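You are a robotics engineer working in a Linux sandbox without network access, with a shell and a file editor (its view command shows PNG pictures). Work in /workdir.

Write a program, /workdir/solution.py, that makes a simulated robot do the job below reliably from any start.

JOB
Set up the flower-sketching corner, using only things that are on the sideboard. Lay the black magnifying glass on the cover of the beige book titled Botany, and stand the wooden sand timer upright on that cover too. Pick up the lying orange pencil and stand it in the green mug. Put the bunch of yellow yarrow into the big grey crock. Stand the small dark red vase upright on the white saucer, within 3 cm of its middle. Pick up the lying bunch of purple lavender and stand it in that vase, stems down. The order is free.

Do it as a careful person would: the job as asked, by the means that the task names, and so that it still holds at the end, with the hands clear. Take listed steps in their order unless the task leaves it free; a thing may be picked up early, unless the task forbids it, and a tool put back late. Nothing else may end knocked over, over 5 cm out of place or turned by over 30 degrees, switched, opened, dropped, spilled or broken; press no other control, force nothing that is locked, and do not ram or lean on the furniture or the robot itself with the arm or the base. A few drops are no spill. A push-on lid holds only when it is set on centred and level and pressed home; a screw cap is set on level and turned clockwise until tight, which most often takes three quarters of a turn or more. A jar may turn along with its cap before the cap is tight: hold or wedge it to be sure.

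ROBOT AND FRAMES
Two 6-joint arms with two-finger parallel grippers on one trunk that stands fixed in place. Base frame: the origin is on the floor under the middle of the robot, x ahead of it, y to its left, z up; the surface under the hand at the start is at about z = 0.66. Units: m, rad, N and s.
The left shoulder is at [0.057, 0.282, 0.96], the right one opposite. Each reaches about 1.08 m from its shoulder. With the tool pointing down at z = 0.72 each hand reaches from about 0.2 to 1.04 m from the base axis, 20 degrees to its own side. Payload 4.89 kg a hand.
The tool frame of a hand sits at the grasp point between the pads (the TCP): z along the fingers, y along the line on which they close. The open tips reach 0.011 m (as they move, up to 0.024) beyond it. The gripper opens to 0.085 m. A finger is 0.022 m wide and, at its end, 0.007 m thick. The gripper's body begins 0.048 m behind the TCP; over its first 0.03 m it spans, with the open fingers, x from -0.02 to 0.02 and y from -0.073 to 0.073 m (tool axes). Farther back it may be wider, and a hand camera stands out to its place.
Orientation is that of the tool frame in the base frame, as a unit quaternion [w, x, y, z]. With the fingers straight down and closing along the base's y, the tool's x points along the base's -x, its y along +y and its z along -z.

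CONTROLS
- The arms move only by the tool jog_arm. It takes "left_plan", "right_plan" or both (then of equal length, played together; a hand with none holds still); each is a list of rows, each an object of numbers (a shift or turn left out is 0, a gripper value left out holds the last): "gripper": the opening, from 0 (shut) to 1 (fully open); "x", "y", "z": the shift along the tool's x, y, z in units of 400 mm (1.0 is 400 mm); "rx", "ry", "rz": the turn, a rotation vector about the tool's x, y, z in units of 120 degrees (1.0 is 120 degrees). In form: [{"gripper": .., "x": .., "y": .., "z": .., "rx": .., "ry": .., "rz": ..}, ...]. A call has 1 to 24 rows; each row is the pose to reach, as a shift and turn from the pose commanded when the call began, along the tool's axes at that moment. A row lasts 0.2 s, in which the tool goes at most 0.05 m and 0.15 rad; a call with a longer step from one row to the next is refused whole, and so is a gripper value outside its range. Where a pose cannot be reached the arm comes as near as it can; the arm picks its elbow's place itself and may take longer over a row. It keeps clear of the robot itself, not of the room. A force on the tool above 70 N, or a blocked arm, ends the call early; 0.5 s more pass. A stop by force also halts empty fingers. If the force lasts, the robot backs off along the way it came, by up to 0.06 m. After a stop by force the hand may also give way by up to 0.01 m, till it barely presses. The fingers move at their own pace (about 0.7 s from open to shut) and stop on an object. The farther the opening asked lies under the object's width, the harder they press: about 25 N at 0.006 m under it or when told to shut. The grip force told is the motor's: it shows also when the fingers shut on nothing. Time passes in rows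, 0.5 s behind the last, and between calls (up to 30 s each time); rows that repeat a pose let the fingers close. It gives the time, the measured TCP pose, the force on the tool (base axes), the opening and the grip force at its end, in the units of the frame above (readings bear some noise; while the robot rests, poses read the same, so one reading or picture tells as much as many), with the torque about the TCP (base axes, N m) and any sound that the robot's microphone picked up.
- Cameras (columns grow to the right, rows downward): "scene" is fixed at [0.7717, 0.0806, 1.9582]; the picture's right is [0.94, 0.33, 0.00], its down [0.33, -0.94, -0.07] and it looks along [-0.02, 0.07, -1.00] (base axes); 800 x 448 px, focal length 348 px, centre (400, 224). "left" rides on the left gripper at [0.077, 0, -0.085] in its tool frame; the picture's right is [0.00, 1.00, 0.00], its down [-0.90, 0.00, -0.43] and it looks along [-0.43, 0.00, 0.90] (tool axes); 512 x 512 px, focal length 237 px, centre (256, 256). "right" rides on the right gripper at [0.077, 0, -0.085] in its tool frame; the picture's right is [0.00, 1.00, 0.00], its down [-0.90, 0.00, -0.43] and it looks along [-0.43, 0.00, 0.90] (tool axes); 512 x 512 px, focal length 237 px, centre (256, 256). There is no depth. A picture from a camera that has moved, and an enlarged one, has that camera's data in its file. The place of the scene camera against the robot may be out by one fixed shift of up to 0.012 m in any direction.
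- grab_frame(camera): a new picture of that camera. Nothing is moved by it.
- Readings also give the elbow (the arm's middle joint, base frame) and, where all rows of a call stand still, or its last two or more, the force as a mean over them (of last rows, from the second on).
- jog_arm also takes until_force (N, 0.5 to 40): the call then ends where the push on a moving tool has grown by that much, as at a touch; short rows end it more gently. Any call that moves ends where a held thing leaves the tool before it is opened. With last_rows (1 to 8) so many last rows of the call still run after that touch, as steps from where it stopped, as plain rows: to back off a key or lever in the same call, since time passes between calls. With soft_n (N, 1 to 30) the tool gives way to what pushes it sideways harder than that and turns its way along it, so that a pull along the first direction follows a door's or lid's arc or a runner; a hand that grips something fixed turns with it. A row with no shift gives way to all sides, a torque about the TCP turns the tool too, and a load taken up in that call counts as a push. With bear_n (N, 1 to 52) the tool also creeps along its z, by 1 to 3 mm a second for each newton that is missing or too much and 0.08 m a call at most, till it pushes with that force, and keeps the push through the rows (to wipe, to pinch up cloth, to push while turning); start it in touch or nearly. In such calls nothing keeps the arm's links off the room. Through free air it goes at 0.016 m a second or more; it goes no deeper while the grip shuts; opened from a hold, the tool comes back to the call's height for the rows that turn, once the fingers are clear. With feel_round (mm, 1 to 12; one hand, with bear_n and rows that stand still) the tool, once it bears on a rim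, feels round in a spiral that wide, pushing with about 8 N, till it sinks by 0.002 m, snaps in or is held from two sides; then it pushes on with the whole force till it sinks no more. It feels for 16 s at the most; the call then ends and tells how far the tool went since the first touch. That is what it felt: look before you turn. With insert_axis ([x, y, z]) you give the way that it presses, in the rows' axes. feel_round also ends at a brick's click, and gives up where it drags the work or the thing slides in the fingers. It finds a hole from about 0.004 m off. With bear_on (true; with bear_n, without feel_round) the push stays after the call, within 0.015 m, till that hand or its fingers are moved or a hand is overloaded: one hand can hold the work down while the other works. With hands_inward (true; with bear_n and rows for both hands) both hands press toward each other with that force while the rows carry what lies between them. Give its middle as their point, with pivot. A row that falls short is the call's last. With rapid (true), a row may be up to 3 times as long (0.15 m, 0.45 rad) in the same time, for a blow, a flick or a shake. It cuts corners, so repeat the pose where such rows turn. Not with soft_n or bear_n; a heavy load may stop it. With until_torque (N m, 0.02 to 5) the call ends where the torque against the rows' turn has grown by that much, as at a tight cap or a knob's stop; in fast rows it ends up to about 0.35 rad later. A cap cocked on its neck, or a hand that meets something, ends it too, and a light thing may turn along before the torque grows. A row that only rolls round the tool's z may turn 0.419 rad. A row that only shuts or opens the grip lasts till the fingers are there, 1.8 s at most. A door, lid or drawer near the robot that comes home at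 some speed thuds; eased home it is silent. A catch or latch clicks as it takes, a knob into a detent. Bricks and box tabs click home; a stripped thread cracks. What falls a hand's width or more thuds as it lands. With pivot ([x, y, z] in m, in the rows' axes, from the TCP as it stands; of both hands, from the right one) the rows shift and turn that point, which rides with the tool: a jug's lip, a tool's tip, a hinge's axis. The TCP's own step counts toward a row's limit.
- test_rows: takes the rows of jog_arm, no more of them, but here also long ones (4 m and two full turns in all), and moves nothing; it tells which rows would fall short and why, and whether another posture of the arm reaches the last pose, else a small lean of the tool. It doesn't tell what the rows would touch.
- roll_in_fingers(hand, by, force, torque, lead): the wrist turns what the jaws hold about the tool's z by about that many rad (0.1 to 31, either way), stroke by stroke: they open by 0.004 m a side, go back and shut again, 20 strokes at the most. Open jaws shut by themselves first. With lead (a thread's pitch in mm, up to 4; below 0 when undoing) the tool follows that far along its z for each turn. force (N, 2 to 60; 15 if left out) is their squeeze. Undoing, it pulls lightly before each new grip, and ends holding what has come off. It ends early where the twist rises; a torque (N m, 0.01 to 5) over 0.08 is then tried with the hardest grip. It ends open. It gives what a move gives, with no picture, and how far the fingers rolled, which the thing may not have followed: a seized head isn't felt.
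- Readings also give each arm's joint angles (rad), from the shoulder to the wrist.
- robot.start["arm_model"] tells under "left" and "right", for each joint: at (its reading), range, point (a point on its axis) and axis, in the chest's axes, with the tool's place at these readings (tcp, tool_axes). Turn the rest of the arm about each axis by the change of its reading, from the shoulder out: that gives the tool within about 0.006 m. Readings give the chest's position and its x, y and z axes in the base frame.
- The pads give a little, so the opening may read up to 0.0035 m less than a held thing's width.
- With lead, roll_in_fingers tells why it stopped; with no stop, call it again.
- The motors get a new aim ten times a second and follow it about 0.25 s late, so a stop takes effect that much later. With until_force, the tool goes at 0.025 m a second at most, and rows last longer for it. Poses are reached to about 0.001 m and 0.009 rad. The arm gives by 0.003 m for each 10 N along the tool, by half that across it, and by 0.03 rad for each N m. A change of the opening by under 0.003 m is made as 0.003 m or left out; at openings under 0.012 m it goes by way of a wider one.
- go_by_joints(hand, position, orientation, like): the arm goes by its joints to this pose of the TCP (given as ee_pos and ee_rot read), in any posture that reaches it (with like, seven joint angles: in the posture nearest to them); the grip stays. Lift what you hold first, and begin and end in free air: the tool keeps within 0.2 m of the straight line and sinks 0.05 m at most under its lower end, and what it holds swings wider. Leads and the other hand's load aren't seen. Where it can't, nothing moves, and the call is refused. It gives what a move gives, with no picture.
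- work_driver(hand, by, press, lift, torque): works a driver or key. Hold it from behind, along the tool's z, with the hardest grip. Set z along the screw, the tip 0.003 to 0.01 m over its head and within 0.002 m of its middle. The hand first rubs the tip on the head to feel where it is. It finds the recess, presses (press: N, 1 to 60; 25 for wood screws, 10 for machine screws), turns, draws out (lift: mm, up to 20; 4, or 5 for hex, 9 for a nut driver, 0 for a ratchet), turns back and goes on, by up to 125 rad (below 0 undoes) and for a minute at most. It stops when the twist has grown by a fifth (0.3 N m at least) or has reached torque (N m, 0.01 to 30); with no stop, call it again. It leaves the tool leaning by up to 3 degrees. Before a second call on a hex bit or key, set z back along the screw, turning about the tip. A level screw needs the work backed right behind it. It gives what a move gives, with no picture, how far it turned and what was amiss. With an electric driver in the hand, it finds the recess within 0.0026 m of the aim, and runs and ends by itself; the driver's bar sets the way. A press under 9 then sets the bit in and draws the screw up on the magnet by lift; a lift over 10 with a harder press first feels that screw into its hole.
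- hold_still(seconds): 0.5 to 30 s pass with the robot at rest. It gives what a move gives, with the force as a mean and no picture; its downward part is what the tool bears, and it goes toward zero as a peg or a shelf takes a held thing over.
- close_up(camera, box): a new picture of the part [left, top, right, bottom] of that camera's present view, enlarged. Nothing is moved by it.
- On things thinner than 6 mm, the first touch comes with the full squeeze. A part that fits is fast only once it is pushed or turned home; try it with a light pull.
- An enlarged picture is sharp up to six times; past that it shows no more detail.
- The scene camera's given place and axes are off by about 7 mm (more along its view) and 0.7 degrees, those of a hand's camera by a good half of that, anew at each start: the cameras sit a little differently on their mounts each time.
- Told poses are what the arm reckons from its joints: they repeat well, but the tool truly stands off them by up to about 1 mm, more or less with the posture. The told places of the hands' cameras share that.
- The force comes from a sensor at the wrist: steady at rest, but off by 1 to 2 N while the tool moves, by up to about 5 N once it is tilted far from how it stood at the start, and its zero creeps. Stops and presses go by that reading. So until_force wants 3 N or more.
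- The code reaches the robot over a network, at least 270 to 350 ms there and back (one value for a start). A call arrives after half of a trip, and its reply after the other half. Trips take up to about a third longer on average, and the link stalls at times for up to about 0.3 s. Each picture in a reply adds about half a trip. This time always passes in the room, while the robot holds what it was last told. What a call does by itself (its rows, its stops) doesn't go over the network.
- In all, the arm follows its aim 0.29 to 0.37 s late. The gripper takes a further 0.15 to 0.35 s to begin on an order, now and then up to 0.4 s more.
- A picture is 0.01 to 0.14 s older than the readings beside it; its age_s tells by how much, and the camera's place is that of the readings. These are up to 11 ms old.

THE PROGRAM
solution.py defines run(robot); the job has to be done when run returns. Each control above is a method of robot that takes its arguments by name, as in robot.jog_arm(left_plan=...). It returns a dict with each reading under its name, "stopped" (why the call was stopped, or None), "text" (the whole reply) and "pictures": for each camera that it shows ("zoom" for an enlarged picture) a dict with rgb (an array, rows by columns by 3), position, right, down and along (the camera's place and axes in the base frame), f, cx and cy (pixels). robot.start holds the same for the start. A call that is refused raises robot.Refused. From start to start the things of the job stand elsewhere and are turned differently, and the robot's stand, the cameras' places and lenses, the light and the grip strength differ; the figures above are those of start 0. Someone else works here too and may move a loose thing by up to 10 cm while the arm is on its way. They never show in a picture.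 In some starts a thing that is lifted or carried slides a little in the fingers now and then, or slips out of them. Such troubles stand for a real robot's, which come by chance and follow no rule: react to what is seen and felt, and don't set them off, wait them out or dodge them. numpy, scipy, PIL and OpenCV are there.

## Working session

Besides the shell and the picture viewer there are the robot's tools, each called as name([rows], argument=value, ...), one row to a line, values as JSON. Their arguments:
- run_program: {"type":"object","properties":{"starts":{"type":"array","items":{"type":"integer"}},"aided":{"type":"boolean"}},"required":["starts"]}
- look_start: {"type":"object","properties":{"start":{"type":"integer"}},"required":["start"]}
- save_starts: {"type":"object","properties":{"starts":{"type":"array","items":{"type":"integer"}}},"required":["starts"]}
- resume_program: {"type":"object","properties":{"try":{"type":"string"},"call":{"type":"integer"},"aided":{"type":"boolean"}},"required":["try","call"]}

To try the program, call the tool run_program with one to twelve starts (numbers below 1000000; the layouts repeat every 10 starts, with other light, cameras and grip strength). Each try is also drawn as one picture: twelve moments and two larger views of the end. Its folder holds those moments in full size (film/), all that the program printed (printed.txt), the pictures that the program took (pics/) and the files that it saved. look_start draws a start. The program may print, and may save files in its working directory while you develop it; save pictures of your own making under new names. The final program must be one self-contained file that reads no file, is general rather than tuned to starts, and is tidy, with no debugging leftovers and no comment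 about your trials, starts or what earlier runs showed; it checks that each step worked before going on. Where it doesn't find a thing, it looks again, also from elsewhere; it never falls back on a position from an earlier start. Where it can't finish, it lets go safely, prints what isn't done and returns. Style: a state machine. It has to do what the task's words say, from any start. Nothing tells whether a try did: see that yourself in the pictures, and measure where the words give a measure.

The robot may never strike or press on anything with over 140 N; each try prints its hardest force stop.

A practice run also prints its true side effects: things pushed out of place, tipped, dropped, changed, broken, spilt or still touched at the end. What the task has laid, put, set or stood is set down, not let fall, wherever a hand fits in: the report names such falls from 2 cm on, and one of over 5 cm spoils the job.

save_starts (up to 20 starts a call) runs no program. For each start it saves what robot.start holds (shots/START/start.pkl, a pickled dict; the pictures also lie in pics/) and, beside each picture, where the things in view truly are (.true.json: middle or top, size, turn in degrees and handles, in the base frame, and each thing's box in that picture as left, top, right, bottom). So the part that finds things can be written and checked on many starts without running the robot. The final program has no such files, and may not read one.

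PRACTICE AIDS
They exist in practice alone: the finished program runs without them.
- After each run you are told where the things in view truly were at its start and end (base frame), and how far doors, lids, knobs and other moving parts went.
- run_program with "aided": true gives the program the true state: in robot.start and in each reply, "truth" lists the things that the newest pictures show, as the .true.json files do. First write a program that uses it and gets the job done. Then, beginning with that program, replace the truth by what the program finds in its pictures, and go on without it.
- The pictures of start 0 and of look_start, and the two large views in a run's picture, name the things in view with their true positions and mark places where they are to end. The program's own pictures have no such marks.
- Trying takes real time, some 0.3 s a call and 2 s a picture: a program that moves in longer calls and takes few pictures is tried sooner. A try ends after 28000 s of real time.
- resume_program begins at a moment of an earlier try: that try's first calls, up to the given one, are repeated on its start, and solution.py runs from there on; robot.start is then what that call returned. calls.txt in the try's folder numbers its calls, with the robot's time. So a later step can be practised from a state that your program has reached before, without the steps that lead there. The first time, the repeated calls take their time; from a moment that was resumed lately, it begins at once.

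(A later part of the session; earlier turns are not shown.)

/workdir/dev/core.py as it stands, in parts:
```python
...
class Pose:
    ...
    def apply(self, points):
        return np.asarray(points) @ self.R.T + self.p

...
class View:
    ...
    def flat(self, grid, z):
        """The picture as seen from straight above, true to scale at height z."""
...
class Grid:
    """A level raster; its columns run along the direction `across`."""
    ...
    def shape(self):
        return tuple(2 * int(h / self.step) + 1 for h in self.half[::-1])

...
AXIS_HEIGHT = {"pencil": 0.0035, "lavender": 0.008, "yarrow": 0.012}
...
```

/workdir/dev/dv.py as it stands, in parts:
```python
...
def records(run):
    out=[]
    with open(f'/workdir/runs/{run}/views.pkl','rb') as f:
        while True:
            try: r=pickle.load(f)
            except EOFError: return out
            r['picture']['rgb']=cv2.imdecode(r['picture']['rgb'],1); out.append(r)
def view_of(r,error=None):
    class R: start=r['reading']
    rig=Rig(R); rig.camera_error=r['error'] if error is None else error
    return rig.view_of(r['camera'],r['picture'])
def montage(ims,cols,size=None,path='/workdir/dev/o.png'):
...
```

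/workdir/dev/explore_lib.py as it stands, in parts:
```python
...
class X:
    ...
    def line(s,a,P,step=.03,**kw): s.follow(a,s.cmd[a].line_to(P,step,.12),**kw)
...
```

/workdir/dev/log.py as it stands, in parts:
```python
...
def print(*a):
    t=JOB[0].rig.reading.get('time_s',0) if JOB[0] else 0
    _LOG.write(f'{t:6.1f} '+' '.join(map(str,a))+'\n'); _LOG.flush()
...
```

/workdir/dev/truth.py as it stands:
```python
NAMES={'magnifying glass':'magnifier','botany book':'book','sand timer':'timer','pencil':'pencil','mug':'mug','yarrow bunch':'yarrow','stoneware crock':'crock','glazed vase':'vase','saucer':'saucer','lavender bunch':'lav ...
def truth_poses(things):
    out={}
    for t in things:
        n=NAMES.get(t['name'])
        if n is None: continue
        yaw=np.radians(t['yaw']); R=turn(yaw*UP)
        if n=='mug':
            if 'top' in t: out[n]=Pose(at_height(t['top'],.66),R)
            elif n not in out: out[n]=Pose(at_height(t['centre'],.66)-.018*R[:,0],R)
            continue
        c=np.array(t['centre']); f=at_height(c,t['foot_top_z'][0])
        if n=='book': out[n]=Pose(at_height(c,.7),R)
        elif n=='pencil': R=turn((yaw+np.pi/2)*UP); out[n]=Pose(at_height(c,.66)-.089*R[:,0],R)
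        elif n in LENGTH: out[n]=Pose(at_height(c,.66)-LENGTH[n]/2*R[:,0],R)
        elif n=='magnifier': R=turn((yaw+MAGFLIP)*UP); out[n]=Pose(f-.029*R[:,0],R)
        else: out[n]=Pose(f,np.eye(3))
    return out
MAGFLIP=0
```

```bash
cd /workdir; for k in 20 21 22 25; do echo "=== $k"; grep -v " end \(approach\|align\|check\|survey\)\|touch error\|watch\|changed by as much\|in air" runs/013_start$k/log.txt | awk '/CHOOSE (lavender)/{p=1} p' | cut -c1-150; done
```

```text
=== 20
 278.8 CHOOSE lavender left flip 1.0 cost 4.7 lean 20 side -1.0 down [ 0.4739 -0.0818  0.8046] cpu 0.2
 299.3 asked 0.021 0.022 2.5 None
 300.7 asked 0.0179 0.0171 1.7 None
 302.0 asked 0.0148 0.0159 4.4 None
 302.0 closed 0.0159 4.4
 305.5 hold 0.0159 4.3 [ 0.  -0.5 -0.4]
 305.5  end grasp lavender ([0.525, 0.401, 0.739], 161.0, 2) cpu 0.1
 307.3    ODD jog_arm ['heard: thu', 'stopped in row 9 (left hand): the held thing left the tool']
 309.8  end carry lavender ([0.532, 0.346, 0.671], 139.0, 2) cpu 0.1
 309.8 carry: stopped in row 9 (left hand): the held thing left the tool; the commanded pose is now the measured one
 313.2 MOVED lavender [-0.0127 -0.0902  0.    ]
 313.2  end recover lavender ([0.532, 0.346, 0.671], 139.0, 2) cpu 0.0
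 313.2 CHOOSE lavender left flip 1.0 cost 4.2 lean 20 side -1.0 down [ 0.4739 -0.0818  0.8046] cpu 0.2
 330.3 asked 0.021 0.022 5.2 None
 330.3 closed 0.022 5.2
 330.3    ODD jog_arm ['stopped in row 3 (left hand): the held thing left the tool']
 331.6  end grasp lavender ([0.532, 0.346, 0.671], 139.0, 2) cpu 0.1
 331.6 grasp: stopped in row 3 (left hand): the held thing left the tool; the commanded pose is now the measured one
 335.3  end recover lavender ([0.532, 0.346, 0.671], 139.0, 2) cpu 0.0
 335.3 CHOOSE lavender left flip 1.0 cost 4.1 lean 20 side -1.0 down [ 0.4739 -0.0818  0.8046] cpu 0.2
 351.7 asked 0.021 0.022 3.2 None
 353.3 asked 0.0179 0.0168 0.9 None
 354.8 asked 0.0148 0.0159 4.0 None
 356.2 asked 0.0117 0.0157 13.7 None
 356.2 closed 0.0157 13.7
 359.8 hold 0.0151 13.7 [ 0.1  0.6 -1.1]
 359.8  end grasp lavender ([0.531, 0.345, 0.739], 139.0, 2) cpu 0.1
 359.8    ODD jog_arm ['stopped in row 7 (left hand): the held thing left the tool']
 361.9  end carry lavender ([0.546, 0.328, 0.671], 127.0, 2) cpu 0.1
 361.9 carry: stopped in row 7 (left hand): the held thing left the tool; the commanded pose is now the measured one
 365.6 MOVED lavender [-0.0018 -0.0328  0.    ]
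 365.6  end recover lavender ([0.546, 0.328, 0.671], 127.0, 2) cpu 0.0
 365.6 CHOOSE lavender left flip 1.0 cost 4.1 lean 20 side -1.0 down [ 0.4779 -0.0787  0.8046] cpu 0.2
 380.7    ODD jog_arm ['stopped in row 1 (left hand): the held thing left the tool']
 383.5 asked 0.021 0.0212 0.1 stopped in row 1 (left hand): the held thing left the tool; the commanded pose is now the measured one
 385.3 asked 0.0179 0.0183 0.6 None
 387.1 asked 0.0148 0.0159 2.7 None
 388.6 asked 0.0117 0.0151 12.3 None
 388.6 closed 0.0151 12.3
 392.0 hold 0.0151 13.0 [-0.1  0.4 -1.1]
 392.0  end grasp lavender ([0.545, 0.328, 0.739], 127.0, 2) cpu 0.1
 403.9 hold 0.0151 11.9 [-1.8  0.7 -1.8]
 403.9  end carry lavender ([0.488, -0.094, 0.91], -67.0, 89) cpu 0.1
 429.1 set down -0.0002 False [-1.1  1.5 -1.6] 0.0151 12.3
 432.8  end set_down lavender ([0.487, -0.088, 0.78], -42.0, 89) cpu 0.0
 432.8 CHOOSE pencil left flip 1.0 cost 1.7 lean 20 side 1.0 down [0.3699 0.576  0.8056] cpu 0.2
 457.5 closed 0.0084 34.9
 460.9 hold 0.0084 35.2 [1.9 0.4 0.4]
 460.9  end grasp pencil ([0.277, 0.162, 0.734], 45.0, 90) cpu 0.1
 469.8    ODD jog_arm ['heard: thu', 'stopped in row 9 (left hand): the held thing left the tool']
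 472.4  end carry pencil ([0.367, 0.567, 0.759], 12.0, 90) cpu 0.2
 472.4 carry: stopped in row 9 (left hand): the held thing left the tool; the commanded pose is now the measured one
 476.2 MOVED pencil [-0.006   0.5507  0.    ]
 476.2  end recover pencil ([0.353, 0.563, 0.759], -167.0, 90) cpu 0.0
 476.2 CHOOSE pencil left flip 1.0 cost 1.7 lean 20 side 1.0 down [0.3702 0.5749 0.8058] cpu 0.0
 484.0  end review pencil ([0.353, 0.563, 0.759], -167.0, 90) cpu 0.4
 484.0 Not done: the pencil stands in the mug
=== 21
 314.4 CHOOSE lavender left flip 1.0 cost 5.8 lean 30 side -1.0 down [ 0.4944 -0.1115  0.8064] cpu 0.1
 343.9 asked 0.021 0.0224 3.3 None
 345.4 asked 0.0179 0.0194 4.6 None
 345.4 closed 0.0194 4.6
 345.4    ODD jog_arm ['stopped in row 2 (left hand): the held thing left the tool']
 346.6  end grasp lavender ([0.6, 0.254, 0.671], 138.0, 2) cpu 0.1
 346.6 grasp: stopped in row 2 (left hand): the held thing left the tool; the commanded pose is now the measured one
 350.4  end recover lavender ([0.6, 0.254, 0.671], 138.0, 2) cpu 0.0
 350.4 CHOOSE lavender left flip 1.0 cost 4.9 lean 30 side -1.0 down [ 0.4944 -0.1115  0.8064] cpu 0.1
 369.1 asked 0.021 0.022 2.3 None
 369.1    ODD jog_arm ['stopped in row 1 (left hand): the held thing left the tool']
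 370.9 asked 0.0179 0.0179 1.2 stopped in row 1 (left hand): the held thing left the tool; the commanded pose is now the measured one
 372.5 asked 0.0148 0.0156 3.9 None
 374.2 asked 0.0117 0.0152 10.4 None
 374.2 closed 0.0152 10.4
 377.6 hold 0.0152 10.2 [-0.7  1.3 -1.3]
 377.6  end grasp lavender ([0.599, 0.254, 0.738], 139.0, 2) cpu 0.1
 390.1 hold 0.0152 10.4 [-1.8  2.7 -1.1]
 390.1  end carry lavender ([0.504, -0.127, 0.91], -31.0, 89) cpu 0.1
 415.5 set down 0.0002 False [-2.3  3.  -0.6] 0.0152 10.5
 419.7  end set_down lavender ([0.501, -0.124, 0.782], -77.0, 89) cpu 0.0
 419.7 CHOOSE pencil left flip 1.0 cost 1.2 lean 20 side 1.0 down [0.484  0.3981 0.8056] cpu 0.2
 445.0 closed 0.0084 36.2
 448.8 hold 0.0084 35.8 [ 0.4 -1.1  1.3]
 448.8  end grasp pencil ([0.276, 0.091, 0.734], 45.0, 90) cpu 0.1
 451.3    ODD jog_arm ['heard: thu', 'stopped in row 24 (left hand): the held thing left the tool']
 457.4  end carry pencil ([0.47, 0.309, 0.664], -52.0, 90) cpu 0.1
 457.4 carry: stopped in row 24 (left hand): the held thing left the tool; the commanded pose is now the measured one
 461.0 MOVED pencil [0.0609 0.2261 0.    ]
 461.0  end recover pencil ([0.47, 0.309, 0.664], -52.0, 90) cpu 0.0
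 461.0 CHOOSE pencil left flip 1.0 cost 2.0 lean 20 side 1.0 down [0.486  0.3975 0.8056] cpu 0.2
 485.9 closed 0.0084 35.7
 489.6 hold 0.0084 36.3 [-0.9  0.4 -0.6]
 489.6  end grasp pencil ([0.47, 0.309, 0.734], -52.0, 90) cpu 0.1
 495.4    ODD jog_arm ['heard: thu', 'stopped in row 7 (left hand): the held thing left the tool']
 497.6  end carry pencil ([0.499, 0.458, 0.173], 99.0, 26) cpu 0.1
 497.6 carry: stopped in row 7 (left hand): the held thing left the tool; the commanded pose is now the measured one
 497.6    ODD jog_arm ['heard: thu']
 501.4 MOVED pencil [0.0769 0.204  0.    ]
 501.4  end recover pencil ([0.388, 0.452, 0.004], 94.0, 90) cpu 0.0
 501.4 CHOOSE pencil left flip 1.0 cost 4.0 lean 0 side -1.0 down [0.4827 0.3987 0.7976] cpu 0.1
 525.4 closed 0.0 28.7
 525.4  end grasp pencil ([0.388, 0.452, 0.004], 94.0, 90) cpu 0.1
 525.4 grasp: the fingers did not close on the thing as expected
 529.1  end recover pencil ([0.388, 0.452, 0.004], 94.0, 90) cpu 0.0
 529.1 CHOOSE pencil left flip 1.0 cost 3.6 lean 0 side -1.0 down [0.4827 0.3987 0.7976] cpu 0.1
 547.5 closed 0.0 28.7
 547.5  end grasp pencil ([0.388, 0.452, 0.004], 94.0, 90) cpu 0.1
 547.5 grasp: the fingers did not close on the thing as expected
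 551.5  end recover pencil ([0.388, 0.452, 0.004], 94.0, 90) cpu 0.0
 551.5 CHOOSE pencil left flip 1.0 cost 3.6 lean 0 side -1.0 down [0.4827 0.3987 0.7976] cpu 0.0
 561.0  end review pencil ([0.388, 0.452, 0.004], 94.0, 90) cpu 0.4
 561.0 Not done: the pencil stands in the mug
=== 22
 272.7 CHOOSE lavender right flip 1.0 cost 4.2 lean 20 side -1.0 down [0.5423 0.0101 0.8026] cpu 0.4
 293.2 asked 0.021 0.0204 2.7 None
 294.8 asked 0.0179 0.018 3.7 None
 294.8    ODD jog_arm ['stopped in row 1 (right hand): the held thing left the tool']
 297.2 asked 0.0148 0.0161 1.6 stopped in row 1 (right hand): the held thing left the tool; the commanded pose is now the measured one
 299.4 asked 0.0117 0.0144 6.5 None
 299.4 closed 0.0144 6.5
 302.7 hold 0.0144 6.8 [-0.6 -0.5 -0.2]
 302.7  end grasp lavender ([0.582, 0.224, 0.739], -45.0, 2) cpu 0.1
 310.2 hold 0.0144 6.8 [ 0.5  2.7 -3.7]
 310.2  end carry lavender ([0.547, -0.009, 0.908], -91.0, 89) cpu 0.1
 348.9 set down -0.0007 False [ 0.3  3.3 -3.2] 0.0144 7.1
 352.9  end set_down lavender ([0.545, -0.007, 0.778], -93.0, 85) cpu 0.0
 352.9 CHOOSE pencil left flip 1.0 cost 1.2 lean 20 side 1.0 down [0.608  0.3571 0.8056] cpu 0.3
 383.3 closed 0.0084 30.1
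 386.9 hold 0.0084 29.5 [-0.3  0.  -0.2]
 386.9  end grasp pencil ([0.312, 0.127, 0.734], 46.0, 90) cpu 0.1
 392.2    ODD jog_arm ['stopped in row 8 (left hand): the held thing left the tool']
 394.6  end carry pencil ([0.711, 0.272, 0.669], -98.0, 93) cpu 0.1
 394.6 carry: stopped in row 8 (left hand): the held thing left the tool; the commanded pose is now the measured one
 398.2 MOVED pencil [0.2497 0.2295 0.    ]
 398.2  end recover pencil ([0.711, 0.272, 0.664], -104.0, 90) cpu 0.0
 398.2 CHOOSE pencil right flip 1.0 cost 5.4 lean 10 side 1.0 down [0.6075 0.358  0.8016] cpu 0.0
 428.5 closed 0.0072 30.2
 432.0 hold 0.0072 30.3 [ 0.8  0.6 -0.3]
 432.0  end grasp pencil ([0.711, 0.272, 0.734], -104.0, 90) cpu 0.1
 439.7    ODD jog_arm ['heard: thud, thu', 'stopped in row 5 (right hand): the held thing left the tool']
 442.0  end carry pencil ([0.634, 0.378, 0.004], -134.0, 90) cpu 0.1
 442.0 carry: stopped in row 5 (right hand): the held thing left the tool; the commanded pose is now the measured one
 445.7 MOVED pencil [-0.0547  0.1463  0.    ]
 445.7  end recover pencil ([0.634, 0.378, 0.004], -134.0, 90) cpu 0.0
 445.7 CHOOSE pencil right flip 1.0 cost 5.4 lean 10 side 1.0 down [0.6069 0.3577 0.8018] cpu 0.0
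 458.5  end review pencil ([0.634, 0.378, 0.004], -134.0, 90) cpu 0.4
 458.5 Not done: the pencil stands in the mug
=== 25
 292.8 CHOOSE lavender left flip 1.0 cost 4.9 lean 20 side -1.0 down [ 0.5625 -0.0498  0.8031] cpu 0.4
 321.6 asked 0.021 0.0215 4.2 None
 321.6 closed 0.0215 4.2
 321.6    ODD jog_arm ['stopped in row 3 (left hand): the held thing left the tool']
 323.0  end grasp lavender ([0.763, 0.052, 0.671], 115.0, 2) cpu 0.1
 323.0 grasp: stopped in row 3 (left hand): the held thing left the tool; the commanded pose is now the measured one
 326.8  end recover lavender ([0.763, 0.052, 0.671], 115.0, 2) cpu 0.0
 326.8 CHOOSE lavender left flip 1.0 cost 4.1 lean 20 side -1.0 down [ 0.5625 -0.0498  0.8031] cpu 0.3
 344.3 asked 0.021 0.0222 3.3 None
 344.3    ODD jog_arm ['stopped in row 1 (left hand): the held thing left the tool']
 346.0 asked 0.0179 0.0187 0.0 stopped in row 1 (left hand): the held thing left the tool; the commanded pose is now the measured one
 346.0    ODD jog_arm ['stopped in row 1 (left hand): the held thing left the tool']
 348.0 asked 0.0148 0.0152 0.6 stopped in row 1 (left hand): the held thing left the tool; the commanded pose is now the measured one
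 350.2 asked 0.0117 0.0144 9.5 None
 350.2 closed 0.0144 9.5
 353.7 hold 0.0144 9.6 [ 0.3  0.3 -1. ]
 353.7  end grasp lavender ([0.762, 0.053, 0.738], 116.0, 1) cpu 0.1
 365.2 hold 0.0144 10.0 [-0.3  1.4 -0.6]
 365.2  end carry lavender ([0.575, -0.063, 0.91], -22.0, 89) cpu 0.1
 390.3 set down -0.0001 False [-0.2  1.  -0.1] 0.0144 9.4
 394.6  end set_down lavender ([0.572, -0.06, 0.778], -105.0, 86) cpu 0.0
 394.6 CHOOSE pencil left flip 1.0 cost 1.2 lean 20 side 1.0 down [0.7709 0.4351 0.8056] cpu 0.3
 423.6 closed 0.0086 31.3
 427.3 hold 0.007 31.7 [-0.2  0.5 -0.6]
 427.3  end grasp pencil ([0.41, 0.219, 0.732], 0.0, 89) cpu 0.1
 429.9    ODD jog_arm ['heard: thu', 'stopped in row 21 (left hand): the held thing left the tool']
 434.8  end carry pencil ([0.754, 0.322, 0.664], 54.0, 90) cpu 0.1
 434.8 carry: stopped in row 21 (left hand): the held thing left the tool; the commanded pose is now the measured one
 438.5 MOVED pencil [0.416  0.1397 0.    ]
 438.5  end recover pencil ([0.754, 0.322, 0.664], 54.0, 90) cpu 0.0
 438.5 CHOOSE pencil left flip 1.0 cost 1.2 lean 20 side 1.0 down [0.7701 0.4359 0.8058] cpu 0.0
 444.1  end review pencil ([0.754, 0.322, 0.664], 54.0, 90) cpu 0.3
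 444.1 Not done: the pencil stands in the mug
```

```bash
cd /workdir && for k in 23 24 26 27 28 29; do echo "=== $k"; grep -v " end \(approach\|align\|check\|survey\|recover\|grasp\)\|touch error\|watch\|changed by as much\|in air\|carry: \|grasp: stop" runs/013_start$k/log.txt | awk '/CHOOSE (lavender)/{p=1} p' | cut -c1-118 | sed 's/stopped in row//; s/; the commanded.*//'; done
```

```text
=== 23
 280.4 CHOOSE lavender right flip 1.0 cost 4.8 lean 20 side -1.0 down [ 0.5077 -0.1764  0.8054] cpu 0.2
 303.0 asked 0.021 0.0228 2.9 None
 303.0    ODD jog_arm [' 1 (right hand): the held thing left the tool']
 304.8 asked 0.0179 0.0165 0.0  1 (right hand): the held thing left the tool
 307.0 asked 0.0148 0.0159 2.7 None
 308.6 asked 0.0117 0.0156 9.7 None
 308.6 closed 0.0156 9.7
 310.2    ODD jog_arm [' 4 (right hand): the held thing left the tool']
 316.0 MOVED lavender [-0.0089  0.0089  0.    ]
 316.0 CHOOSE lavender right flip 1.0 cost 4.3 lean 20 side -1.0 down [ 0.5077 -0.1764  0.8054] cpu 0.2
 333.9 asked 0.021 0.0228 5.3 None
 333.9 closed 0.0228 5.3
 333.9    ODD jog_arm [' 4 (right hand): the held thing left the tool']
 339.1 MOVED lavender [-0.0025 -0.002   0.    ]
 339.1 CHOOSE lavender right flip 1.0 cost 4.3 lean 20 side -1.0 down [ 0.5077 -0.1764  0.8054] cpu 0.2
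 356.3 asked 0.021 0.0228 3.5 None
 358.7 asked 0.0179 0.0204 6.9 None
 358.7 closed 0.0204 6.9
 362.4 hold 0.0192 3.5 [ 0.6 -1.1 -0.3]
 362.4    ODD jog_arm [' 6 (right hand): the held thing left the tool']
 364.6  end carry lavender ([0.644, 0.142, 0.664], 120.0, 174) cpu 0.1
 368.2 MOVED lavender [ 0.0209 -0.0698  0.    ]
 368.2 CHOOSE lavender right flip 1.0 cost 4.1 lean 20 side -1.0 down [ 0.5077 -0.1764  0.8054] cpu 0.2
 386.6 asked 0.021 0.0237 6.0 None
 386.6 closed 0.0237 6.0
 390.4 hold 0.0237 5.6 [ 0.6 -1.2 -0.1]
 400.7 hold 0.0231 5.7 [-1.   3.  -2.5]
 400.7  end carry lavender ([0.5, -0.154, 0.913], -63.0, 84) cpu 0.1
 427.4 set down 0.0007 False [-0.9  2.9 -2.6] 0.0228 3.8
 431.3  end set_down lavender ([0.501, -0.155, 0.783], -95.0, 85) cpu 0.0
 431.3 CHOOSE pencil left flip 1.0 cost 1.5 lean 20 side 1.0 down [0.452  0.3671 0.8056] cpu 0.3
 462.9 closed 0.0084 25.8
 466.6 hold 0.0084 25.9 [ 0.3 -0.2  0.3]
 469.1    ODD jog_arm ['heard: thu', ' 11 (left hand): the held thing left the tool']
 472.3  end carry pencil ([0.345, 0.086, 0.664], -102.0, 90) cpu 0.1
 476.0 MOVED pencil [-0.117   0.1114  0.    ]
 476.0 CHOOSE pencil left flip 1.0 cost 1.0 lean 20 side -1.0 down [0.452  0.3671 0.8056] cpu 0.2
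 493.7 closed 0.0084 26.5
 497.4 hold 0.0084 25.5 [ 0.7 -0.5 -0.6]
 506.9 hold 0.0084 25.8 [-1.2 -0.3  1.1]
 506.9  end carry pencil ([0.453, 0.38, 0.872], 0.0, 169) cpu 0.1
 542.7 set down 0.0001 True [-1.4  0.4  1. ] 0.0072 25.9
 546.8  end set_down pencil ([0.455, 0.381, 0.739], 10.0, 144) cpu 0.0
 546.8 CHOOSE pencil left flip 1.0 cost 1.0 lean 20 side -1.0 down [0.452  0.3663 0.8058] cpu 0.0
 560.0  end review pencil ([0.455, 0.381, 0.739], 10.0, 144) cpu 0.4
=== 24
 299.0 CHOOSE lavender right flip 1.0 cost 4.1 lean 20 side -1.0 down [0.5352 0.0221 0.8042] cpu 0.4
 319.5    ODD jog_arm [' 1 (right hand): the held thing left the tool']
 321.8 asked 0.021 0.022 0.3  1 (right hand): the held thing left the tool
 323.2 asked 0.0179 0.0176 0.6 None
 324.8 asked 0.0148 0.0159 2.4 None
 326.4 asked 0.0117 0.0156 10.3 None
 326.4 closed 0.0156 10.3
 329.9 hold 0.0156 10.2 [ 0.6 -0.2 -0.6]
 337.3 hold 0.0156 10.1 [-0.2  0.  -1.2]
 337.3  end carry lavender ([0.541, 0.004, 0.911], -91.0, 89) cpu 0.1
 376.9 set down 0.0002 False [ 0.1 -0.4 -1.4] 0.0156 9.5
 380.7  end set_down lavender ([0.539, 0.009, 0.783], 165.0, 92) cpu 0.0
 380.7 CHOOSE pencil left flip 1.0 cost 1.4 lean 20 side 1.0 down [0.476  0.4181 0.8056] cpu 0.2
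 411.9 closed 0.0076 36.4
 415.5 hold 0.0076 36.6 [ 0.  -0.8 -0.1]
 427.2 hold 0.0072 36.0 [-2.7 -5.7 27.1]
 427.2  end carry pencil ([0.476, 0.397, 0.762], 178.0, 87) cpu 0.1
 461.9 set down -0.0068 False [-0.8 -0.3  1.5] 0.0072 36.2
 465.9  end set_down pencil ([0.482, 0.404, 0.759], -1.0, 90) cpu 0.0
 465.9 CHOOSE pencil left flip 1.0 cost 1.4 lean 20 side 1.0 down [0.476  0.4187 0.8059] cpu 0.0
 481.9  end review pencil ([0.482, 0.404, 0.759], -1.0, 90) cpu 0.4
=== 26
 274.2 CHOOSE lavender right flip 1.0 cost 4.4 lean 20 side -1.0 down [ 0.5344 -0.0665  0.8043] cpu 0.4
 298.1 asked 0.021 0.0221 1.4 None
 298.1    ODD jog_arm [' 1 (right hand): the held thing left the tool']
 300.1 asked 0.0179 0.0165 1.6  1 (right hand): the held thing left the tool
 302.3 asked 0.0148 0.0244 0.0 None
 303.6 asked 0.0117 0.0152 8.9 None
 303.6 closed 0.0152 8.9
 306.9 hold 0.0152 9.1 [0.9 0.5 0.7]
 317.5 hold 0.0152 8.5 [-1.9  0.3  0.6]
 317.5  end carry lavender ([0.524, -0.05, 0.909], 89.0, 89) cpu 0.2
 347.0 set down -0.0003 False [-1.9 -0.1  0.6] 0.0152 8.5
 351.1  end set_down lavender ([0.529, -0.053, 0.78], 61.0, 88) cpu 0.0
 351.1 CHOOSE pencil left flip 1.0 cost 1.3 lean 20 side 1.0 down [0.3589 0.439  0.8056] cpu 0.2
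 377.4 CHOOSE pencil left flip 1.0 cost 0.9 lean 20 side 1.0 down [0.3589 0.439  0.8056] cpu 0.2
 393.4 closed 0.0083 20.3
 396.9 hold 0.0083 20.0 [-0.3  0.6  0.9]
 407.1 hold 0.0073 19.7 [0.6 4.9 2.1]
 407.1  end carry pencil ([0.362, 0.429, 0.712], -148.0, 126) cpu 0.1
 428.4 MOVED mug [-0.053  0.039  0.   ]
 435.8 hold 0.0073 19.5 [-0.5 -0.1 24.9]
 435.8  end carry pencil ([0.318, 0.457, 0.759], -150.0, 90) cpu 0.1
 450.3 MOVED mug [-0.002  0.005  0.   ]
 462.0 set down -0.0085 False [-2.   3.2  1.7] 0.0069 19.8
 465.7  end set_down pencil ([0.32, 0.469, 0.759], 31.0, 90) cpu 0.0
 465.7 MOVED mug [-0.001  0.005  0.   ]
 465.7 CHOOSE pencil left flip 1.0 cost 0.9 lean 20 side 1.0 down [0.3036 0.4814 0.8059] cpu 0.0
 483.7  end review pencil ([0.32, 0.469, 0.759], 31.0, 90) cpu 0.5
=== 27
 284.4 CHOOSE lavender right flip 1.0 cost 4.7 lean 20 side -1.0 down [ 0.4596 -0.1257  0.8043] cpu 0.3
 307.7 asked 0.021 0.022 2.0 None
 309.2 asked 0.0179 0.0168 0.5 None
 310.6 asked 0.0148 0.0159 4.2 None
 310.6 closed 0.0159 4.2
 314.2 hold 0.0159 4.0 [-0.1  1.1 -0.8]
 322.1 hold 0.0159 3.8 [-0.1 -1.6 -0.2]
 322.1  end carry lavender ([0.449, -0.11, 0.909], 107.0, 89) cpu 0.1
 348.7 set down -0.0007 False [ 0.2 -1.2 -0.4] 0.0159 4.2
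 352.4  end set_down lavender ([0.451, -0.11, 0.786], 128.0, 87) cpu 0.0
 352.4 CHOOSE pencil right flip 1.0 cost 1.8 lean 10 side -1.0 down [0.431  0.4185 0.8016] cpu 0.3
 384.5 closed 0.0076 27.7
 386.2    ODD jog_arm [' 4 (right hand): the held thing left the tool']
 392.0 MOVED pencil [-0.0058  0.0075  0.    ]
 392.0 CHOOSE pencil right flip 1.0 cost 1.3 lean 10 side -1.0 down [0.431  0.4185 0.8016] cpu 0.2
 410.2 closed 0.0076 27.8
 413.8 hold 0.0076 28.1 [ 0.2  0.3 -0.7]
 421.5 hold 0.0076 28.1 [-1.1  0.  -0.5]
 421.5  end carry pencil ([0.436, 0.433, 0.874], -51.0, 11) cpu 0.1
 461.5 set down 0.0009 True [-1.   0.4  1. ] 0.0072 28.1
 465.4  end set_down pencil ([0.448, 0.438, 0.751], -43.0, 23) cpu 0.0
 465.4 CHOOSE pencil right flip 1.0 cost 1.3 lean 10 side -1.0 down [0.4306 0.4178 0.8018] cpu 0.0
 481.9  end review pencil ([0.448, 0.438, 0.751], -43.0, 23) cpu 0.4
=== 28
 270.1 CHOOSE lavender right flip 1.0 cost 9.4 lean 0 side 1.0 down [ 0.5705 -0.0388  0.7983] cpu 0.0
 292.5 asked 0.021 0.0237 5.1 None
 292.5 closed 0.0237 5.1
 296.0 hold 0.0237 4.8 [ 0.9 -1.3  0.2]
 296.0    ODD jog_arm [' 4 (right hand): the held thing left the tool']
 297.7  end carry lavender ([0.682, 0.208, 0.671], -22.0, 2) cpu 0.1
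 301.0 MOVED lavender [-0.0222 -0.022   0.    ]
 301.0 CHOOSE lavender right flip 1.0 cost 6.7 lean 0 side 1.0 down [ 0.5705 -0.0388  0.7983] cpu 0.0
 316.4    ODD jog_arm [' 1 (right hand): the held thing left the tool']
 319.1 asked 0.021 0.0211 0.8  1 (right hand): the held thing left the tool
 320.6 asked 0.0179 0.0173 0.1 None
 322.2 asked 0.0148 0.0163 4.1 None
 322.2 closed 0.0163 4.1
 325.5 hold 0.0163 3.4 [ 1.3 -0.6 -0.2]
 339.1 hold 0.0163 4.3 [ 3.6 -0.9  1. ]
 339.1  end carry lavender ([0.562, -0.025, 0.91], 128.0, 88) cpu 0.1
 364.6 set down -0.0003 False [ 3.8 -1.6  1.8] 0.0163 4.0
 368.3  end set_down lavender ([0.564, -0.027, 0.781], 55.0, 87) cpu 0.0
 368.3 CHOOSE pencil left flip 1.0 cost 1.3 lean 20 side 1.0 down [0.4419 0.474  0.8056] cpu 0.2
 393.9 closed 0.0083 33.0
 397.4 hold 0.0083 32.9 [0.4 0.1 0.1]
 405.6    ODD jog_arm ['heard: thu', ' 5 (left hand): the held thing left the tool']
 407.4  end carry pencil ([0.438, 0.362, 0.664], 135.0, 90) cpu 0.1
 411.1 MOVED pencil [0.126  0.3609 0.    ]
 411.1 CHOOSE pencil left flip 1.0 cost 4.0 lean 0 side 1.0 down [0.4464 0.4666 0.7976] cpu 0.1
 428.5 closed 0.0083 32.6
 430.2    ODD jog_arm [' 4 (left hand): the held thing left the tool']
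 435.7 MOVED pencil [-0.1318 -0.122   0.    ]
 435.7 CHOOSE pencil left flip 1.0 cost 4.0 lean 0 side 1.0 down [0.4464 0.4666 0.7976] cpu 0.1
 440.1  end review pencil ([0.431, 0.367, 0.664], -44.0, 90) cpu 0.3
 440.1 Not done: the yarrow is in the crock
 440.1 Not done: the pencil stands in the mug
=== 29
```

```bash
cd /workdir && for k in 20 21 22 23 24 25 26 27 28 29; do echo "=== $k"; grep -v " end \(approach\|align\|check\|survey\|recover\|grasp\)\|touch error\|watch\|changed by as much\|in air\|carry: \|grasp: stop" runs/013_start$k/log.txt | awk '/CHOOSE (lavender)/{exit} 1' | sed 's/stopped in row//; s/; the commanded.*//; s/CHOOSE \([a-z]*\) \([a-z]*\).*lean \([0-9]*\).*/\n\1 \2 \3/; s/^ *[0-9.]* //; s/\[[-0-9. ]*\]$//; s/ cpu.*//; s/None//; s/ end set_down [a-z]*//; s/end carry [a-z]* (\[.*\], [-0-9.]*,/tilt/; s/ \[[-0-9. ]*\] / /' | tr '\n' '|' | sed 's/||/\n/g; s/|magn/\nmagn/' | awk '/^(magnifier|timer|vase)/ && !/ODD|MOVED|not/{next} 1'; echo; done
```

```text
=== 20

stems left 10|MOVED yarrow 
stems left 10|asked 0.0072 0.0099 15.0 |closed 0.0099 15.0|hold 0.0096 13.5 |hold 0.0096 13.2 | tilt 88)
heads right 90|asked 0.033 0.0365 9.9 |closed 0.0365 9.9|hold 0.0348 5.4 |hold 0.0348 5.2 |hold 0.0348 5.4 | tilt 88)|set down -0.0012 True 0.0348 5.2| ([0.968, -0.055, 0.745], 106.0, 130)

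=== 21

magnifier right 0|MOVED magnifier 
stems left 20|asked 0.0072 0.0103 9.3 |closed 0.0103 9.3|hold 0.0103 8.3 |hold 0.0103 8.7 | tilt 91)
heads right 90|asked 0.033 0.0369 9.0 |closed 0.0369 9.0|hold 0.0361 7.2 |hold 0.0361 6.7 |hold 0.0361 6.1 | tilt 90)|set down 0.1245 True 0.0361 6.4| ([0.898, -0.091, 0.748], 28.0, 121)

=== 22

stems left 10|asked 0.0072 0.0103 13.7 |closed 0.0103 13.7|hold 0.01 12.9 |hold 0.01 13.2 | tilt 90)
heads right 90|asked 0.033 0.0372 12.3 |closed 0.0372 12.3|hold 0.0355 6.5 |hold 0.0355 7.0 |hold 0.0355 6.4 | tilt 78)|set down 0.1361 True 0.0352 6.6|   ODD jog_arm ['heard: thu']| ([0.987, -0.079, 0.754], 83.0, 45)

=== 23

stems left 20|asked 0.0072 0.0105 12.8 |closed 0.0105 12.8|hold 0.0105 13.0 |hold 0.0105 12.4 | tilt 91)
heads right 90|asked 0.033 0.0375 12.2 |closed 0.0375 12.2|hold 0.036 6.1 |hold 0.036 6.0 |hold 0.036 6.4 | tilt 88)|set down -0.0007 True 0.036 6.1| ([0.938, -0.119, 0.769], 90.0, 105)

=== 24

magnifier right 0|closed 0.0 29.9|grasp: the fingers did not close on the thing as expected|MOVED magnifier 
stems left 20|asked 0.0072 0.0104 7.4 |closed 0.0104 7.4|hold 0.0104 7.3 |hold 0.0104 7.5 | tilt 91)
heads right 90|asked 0.033 0.036 8.4 |closed 0.036 8.4|hold 0.036 7.1 |hold 0.036 7.4 |hold 0.036 8.3 | tilt 87)|set down 0.1145 True 0.0356 7.2| ([0.874, -0.063, 0.747], 4.0, 124)

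=== 25

stems left 0|asked 0.0072 0.0101 13.7 |closed 0.0101 13.7|hold 0.0101 14.7 |hold 0.0101 14.0 | tilt 91)
heads right 90|asked 0.033 0.0371 13.0 |closed 0.0371 13.0|hold 0.0351 8.3 |hold 0.0351 8.6 |hold 0.0351 8.1 | tilt 90)|set down -0.0032 True 0.0351 8.2| ([0.717, -0.363, 0.745], 39.0, 130)

=== 26

stems left 20|asked 0.0072 0.0106 10.4 |closed 0.0106 10.4|hold 0.0106 10.1 |hold 0.0106 10.2 | tilt 91)
heads right 90|asked 0.033 0.0376 9.4 |closed 0.0376 9.4|hold 0.036 7.3 |hold 0.036 7.0 |hold 0.036 6.9 | tilt 86)|set down 0.1076 True 0.036 6.8| ([0.874, -0.065, 0.746], 7.0, 126)

=== 27

stems left 20|asked 0.0072 0.0104 13.5 |closed 0.0104 13.5|hold 0.01 13.2 |hold 0.01 13.3 | tilt 91)
heads right 90|asked 0.033 0.0376 12.1 |closed 0.0376 12.1|hold 0.0356 8.4 |hold 0.0356 8.6 |hold 0.0356 7.6 | tilt 88)|set down -0.0031 True 0.0356 7.8| ([0.938, -0.138, 0.746], 88.0, 129)

=== 28

stems left 10|asked 0.0072 0.0104 6.8 |closed 0.0104 6.8|hold 0.0104 7.1 |hold 0.0104 7.3 | tilt 89)
heads right 90|asked 0.033 0.036 7.5 |closed 0.036 7.5|hold 0.0355 6.7 |hold 0.0355 6.4 |hold 0.0355 5.7 | tilt 92)|set down 0.1484 True 0.0355 6.2| ([0.905, -0.078, 0.753], 97.0, 111)|set_down: the arm fell short|MOVED yarrow 

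=== 29

stems left 20|asked 0.0072 0.0104 10.9 |closed 0.0104 10.9|hold 0.0104 11.4 |hold 0.0104 10.9 | tilt 90)
heads right 90|asked 0.033 0.0376 10.2 |closed 0.0376 10.2|hold 0.0356 6.2 |hold 0.0356 6.4 |hold 0.0356 6.1 | tilt 90)|align: the arm took another posture|Not done: the yarrow is in the crock|Not done: the vase stands on the saucer|Not done: the lavender stands in the vase|Not done: the pencil stands in the mug|
```

```bash
cd /workdir && cat > /tmp/a.py <<'E'
exec(open('/workdir/dev/dv.py').read())
ims=[]
for run,name in (('013_start22','lavender'),('013_start24','lavender'),('013_start25','lavender'),('013_start22','pencil')):
  R=records(run)
  r=[r for r in R if r['name']==name and r['state']=='approach' and r['camera']=='scene'][1]
  P=truth_poses(r['truth'].values())[name]; v=view_of(r)
  g=Grid(P.apply([.105,0,0]),(.125,.03),.00016,P.R[:,0]); im,_=v.flat(g,.66+AXIS_HEIGHT[name]); im=np.clip(im*1.3,0,255).astype('u1').copy()
  for s in range(0,22): x=int(im.shape[1]/2+(s*.01-.105)/.00016); cv2.line(im,(x,0),(x,25 if s%5 else 50),(255,255,255),1)
  ims.append(im)
R=records('013_start22'); print([r['truth']['lavender bunch'] for r in R][-1])
montage(ims,1)
E
python /tmp/a.py
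```

```text
{'name': 'lavender bunch', 'centre': [0.545, -0.007, 0.778], 'size': [0.207, 0.053, 0.027], 'yaw': -93.0, 'tilt': 86, 'foot_top_z': [0.673, 0.883]}
```

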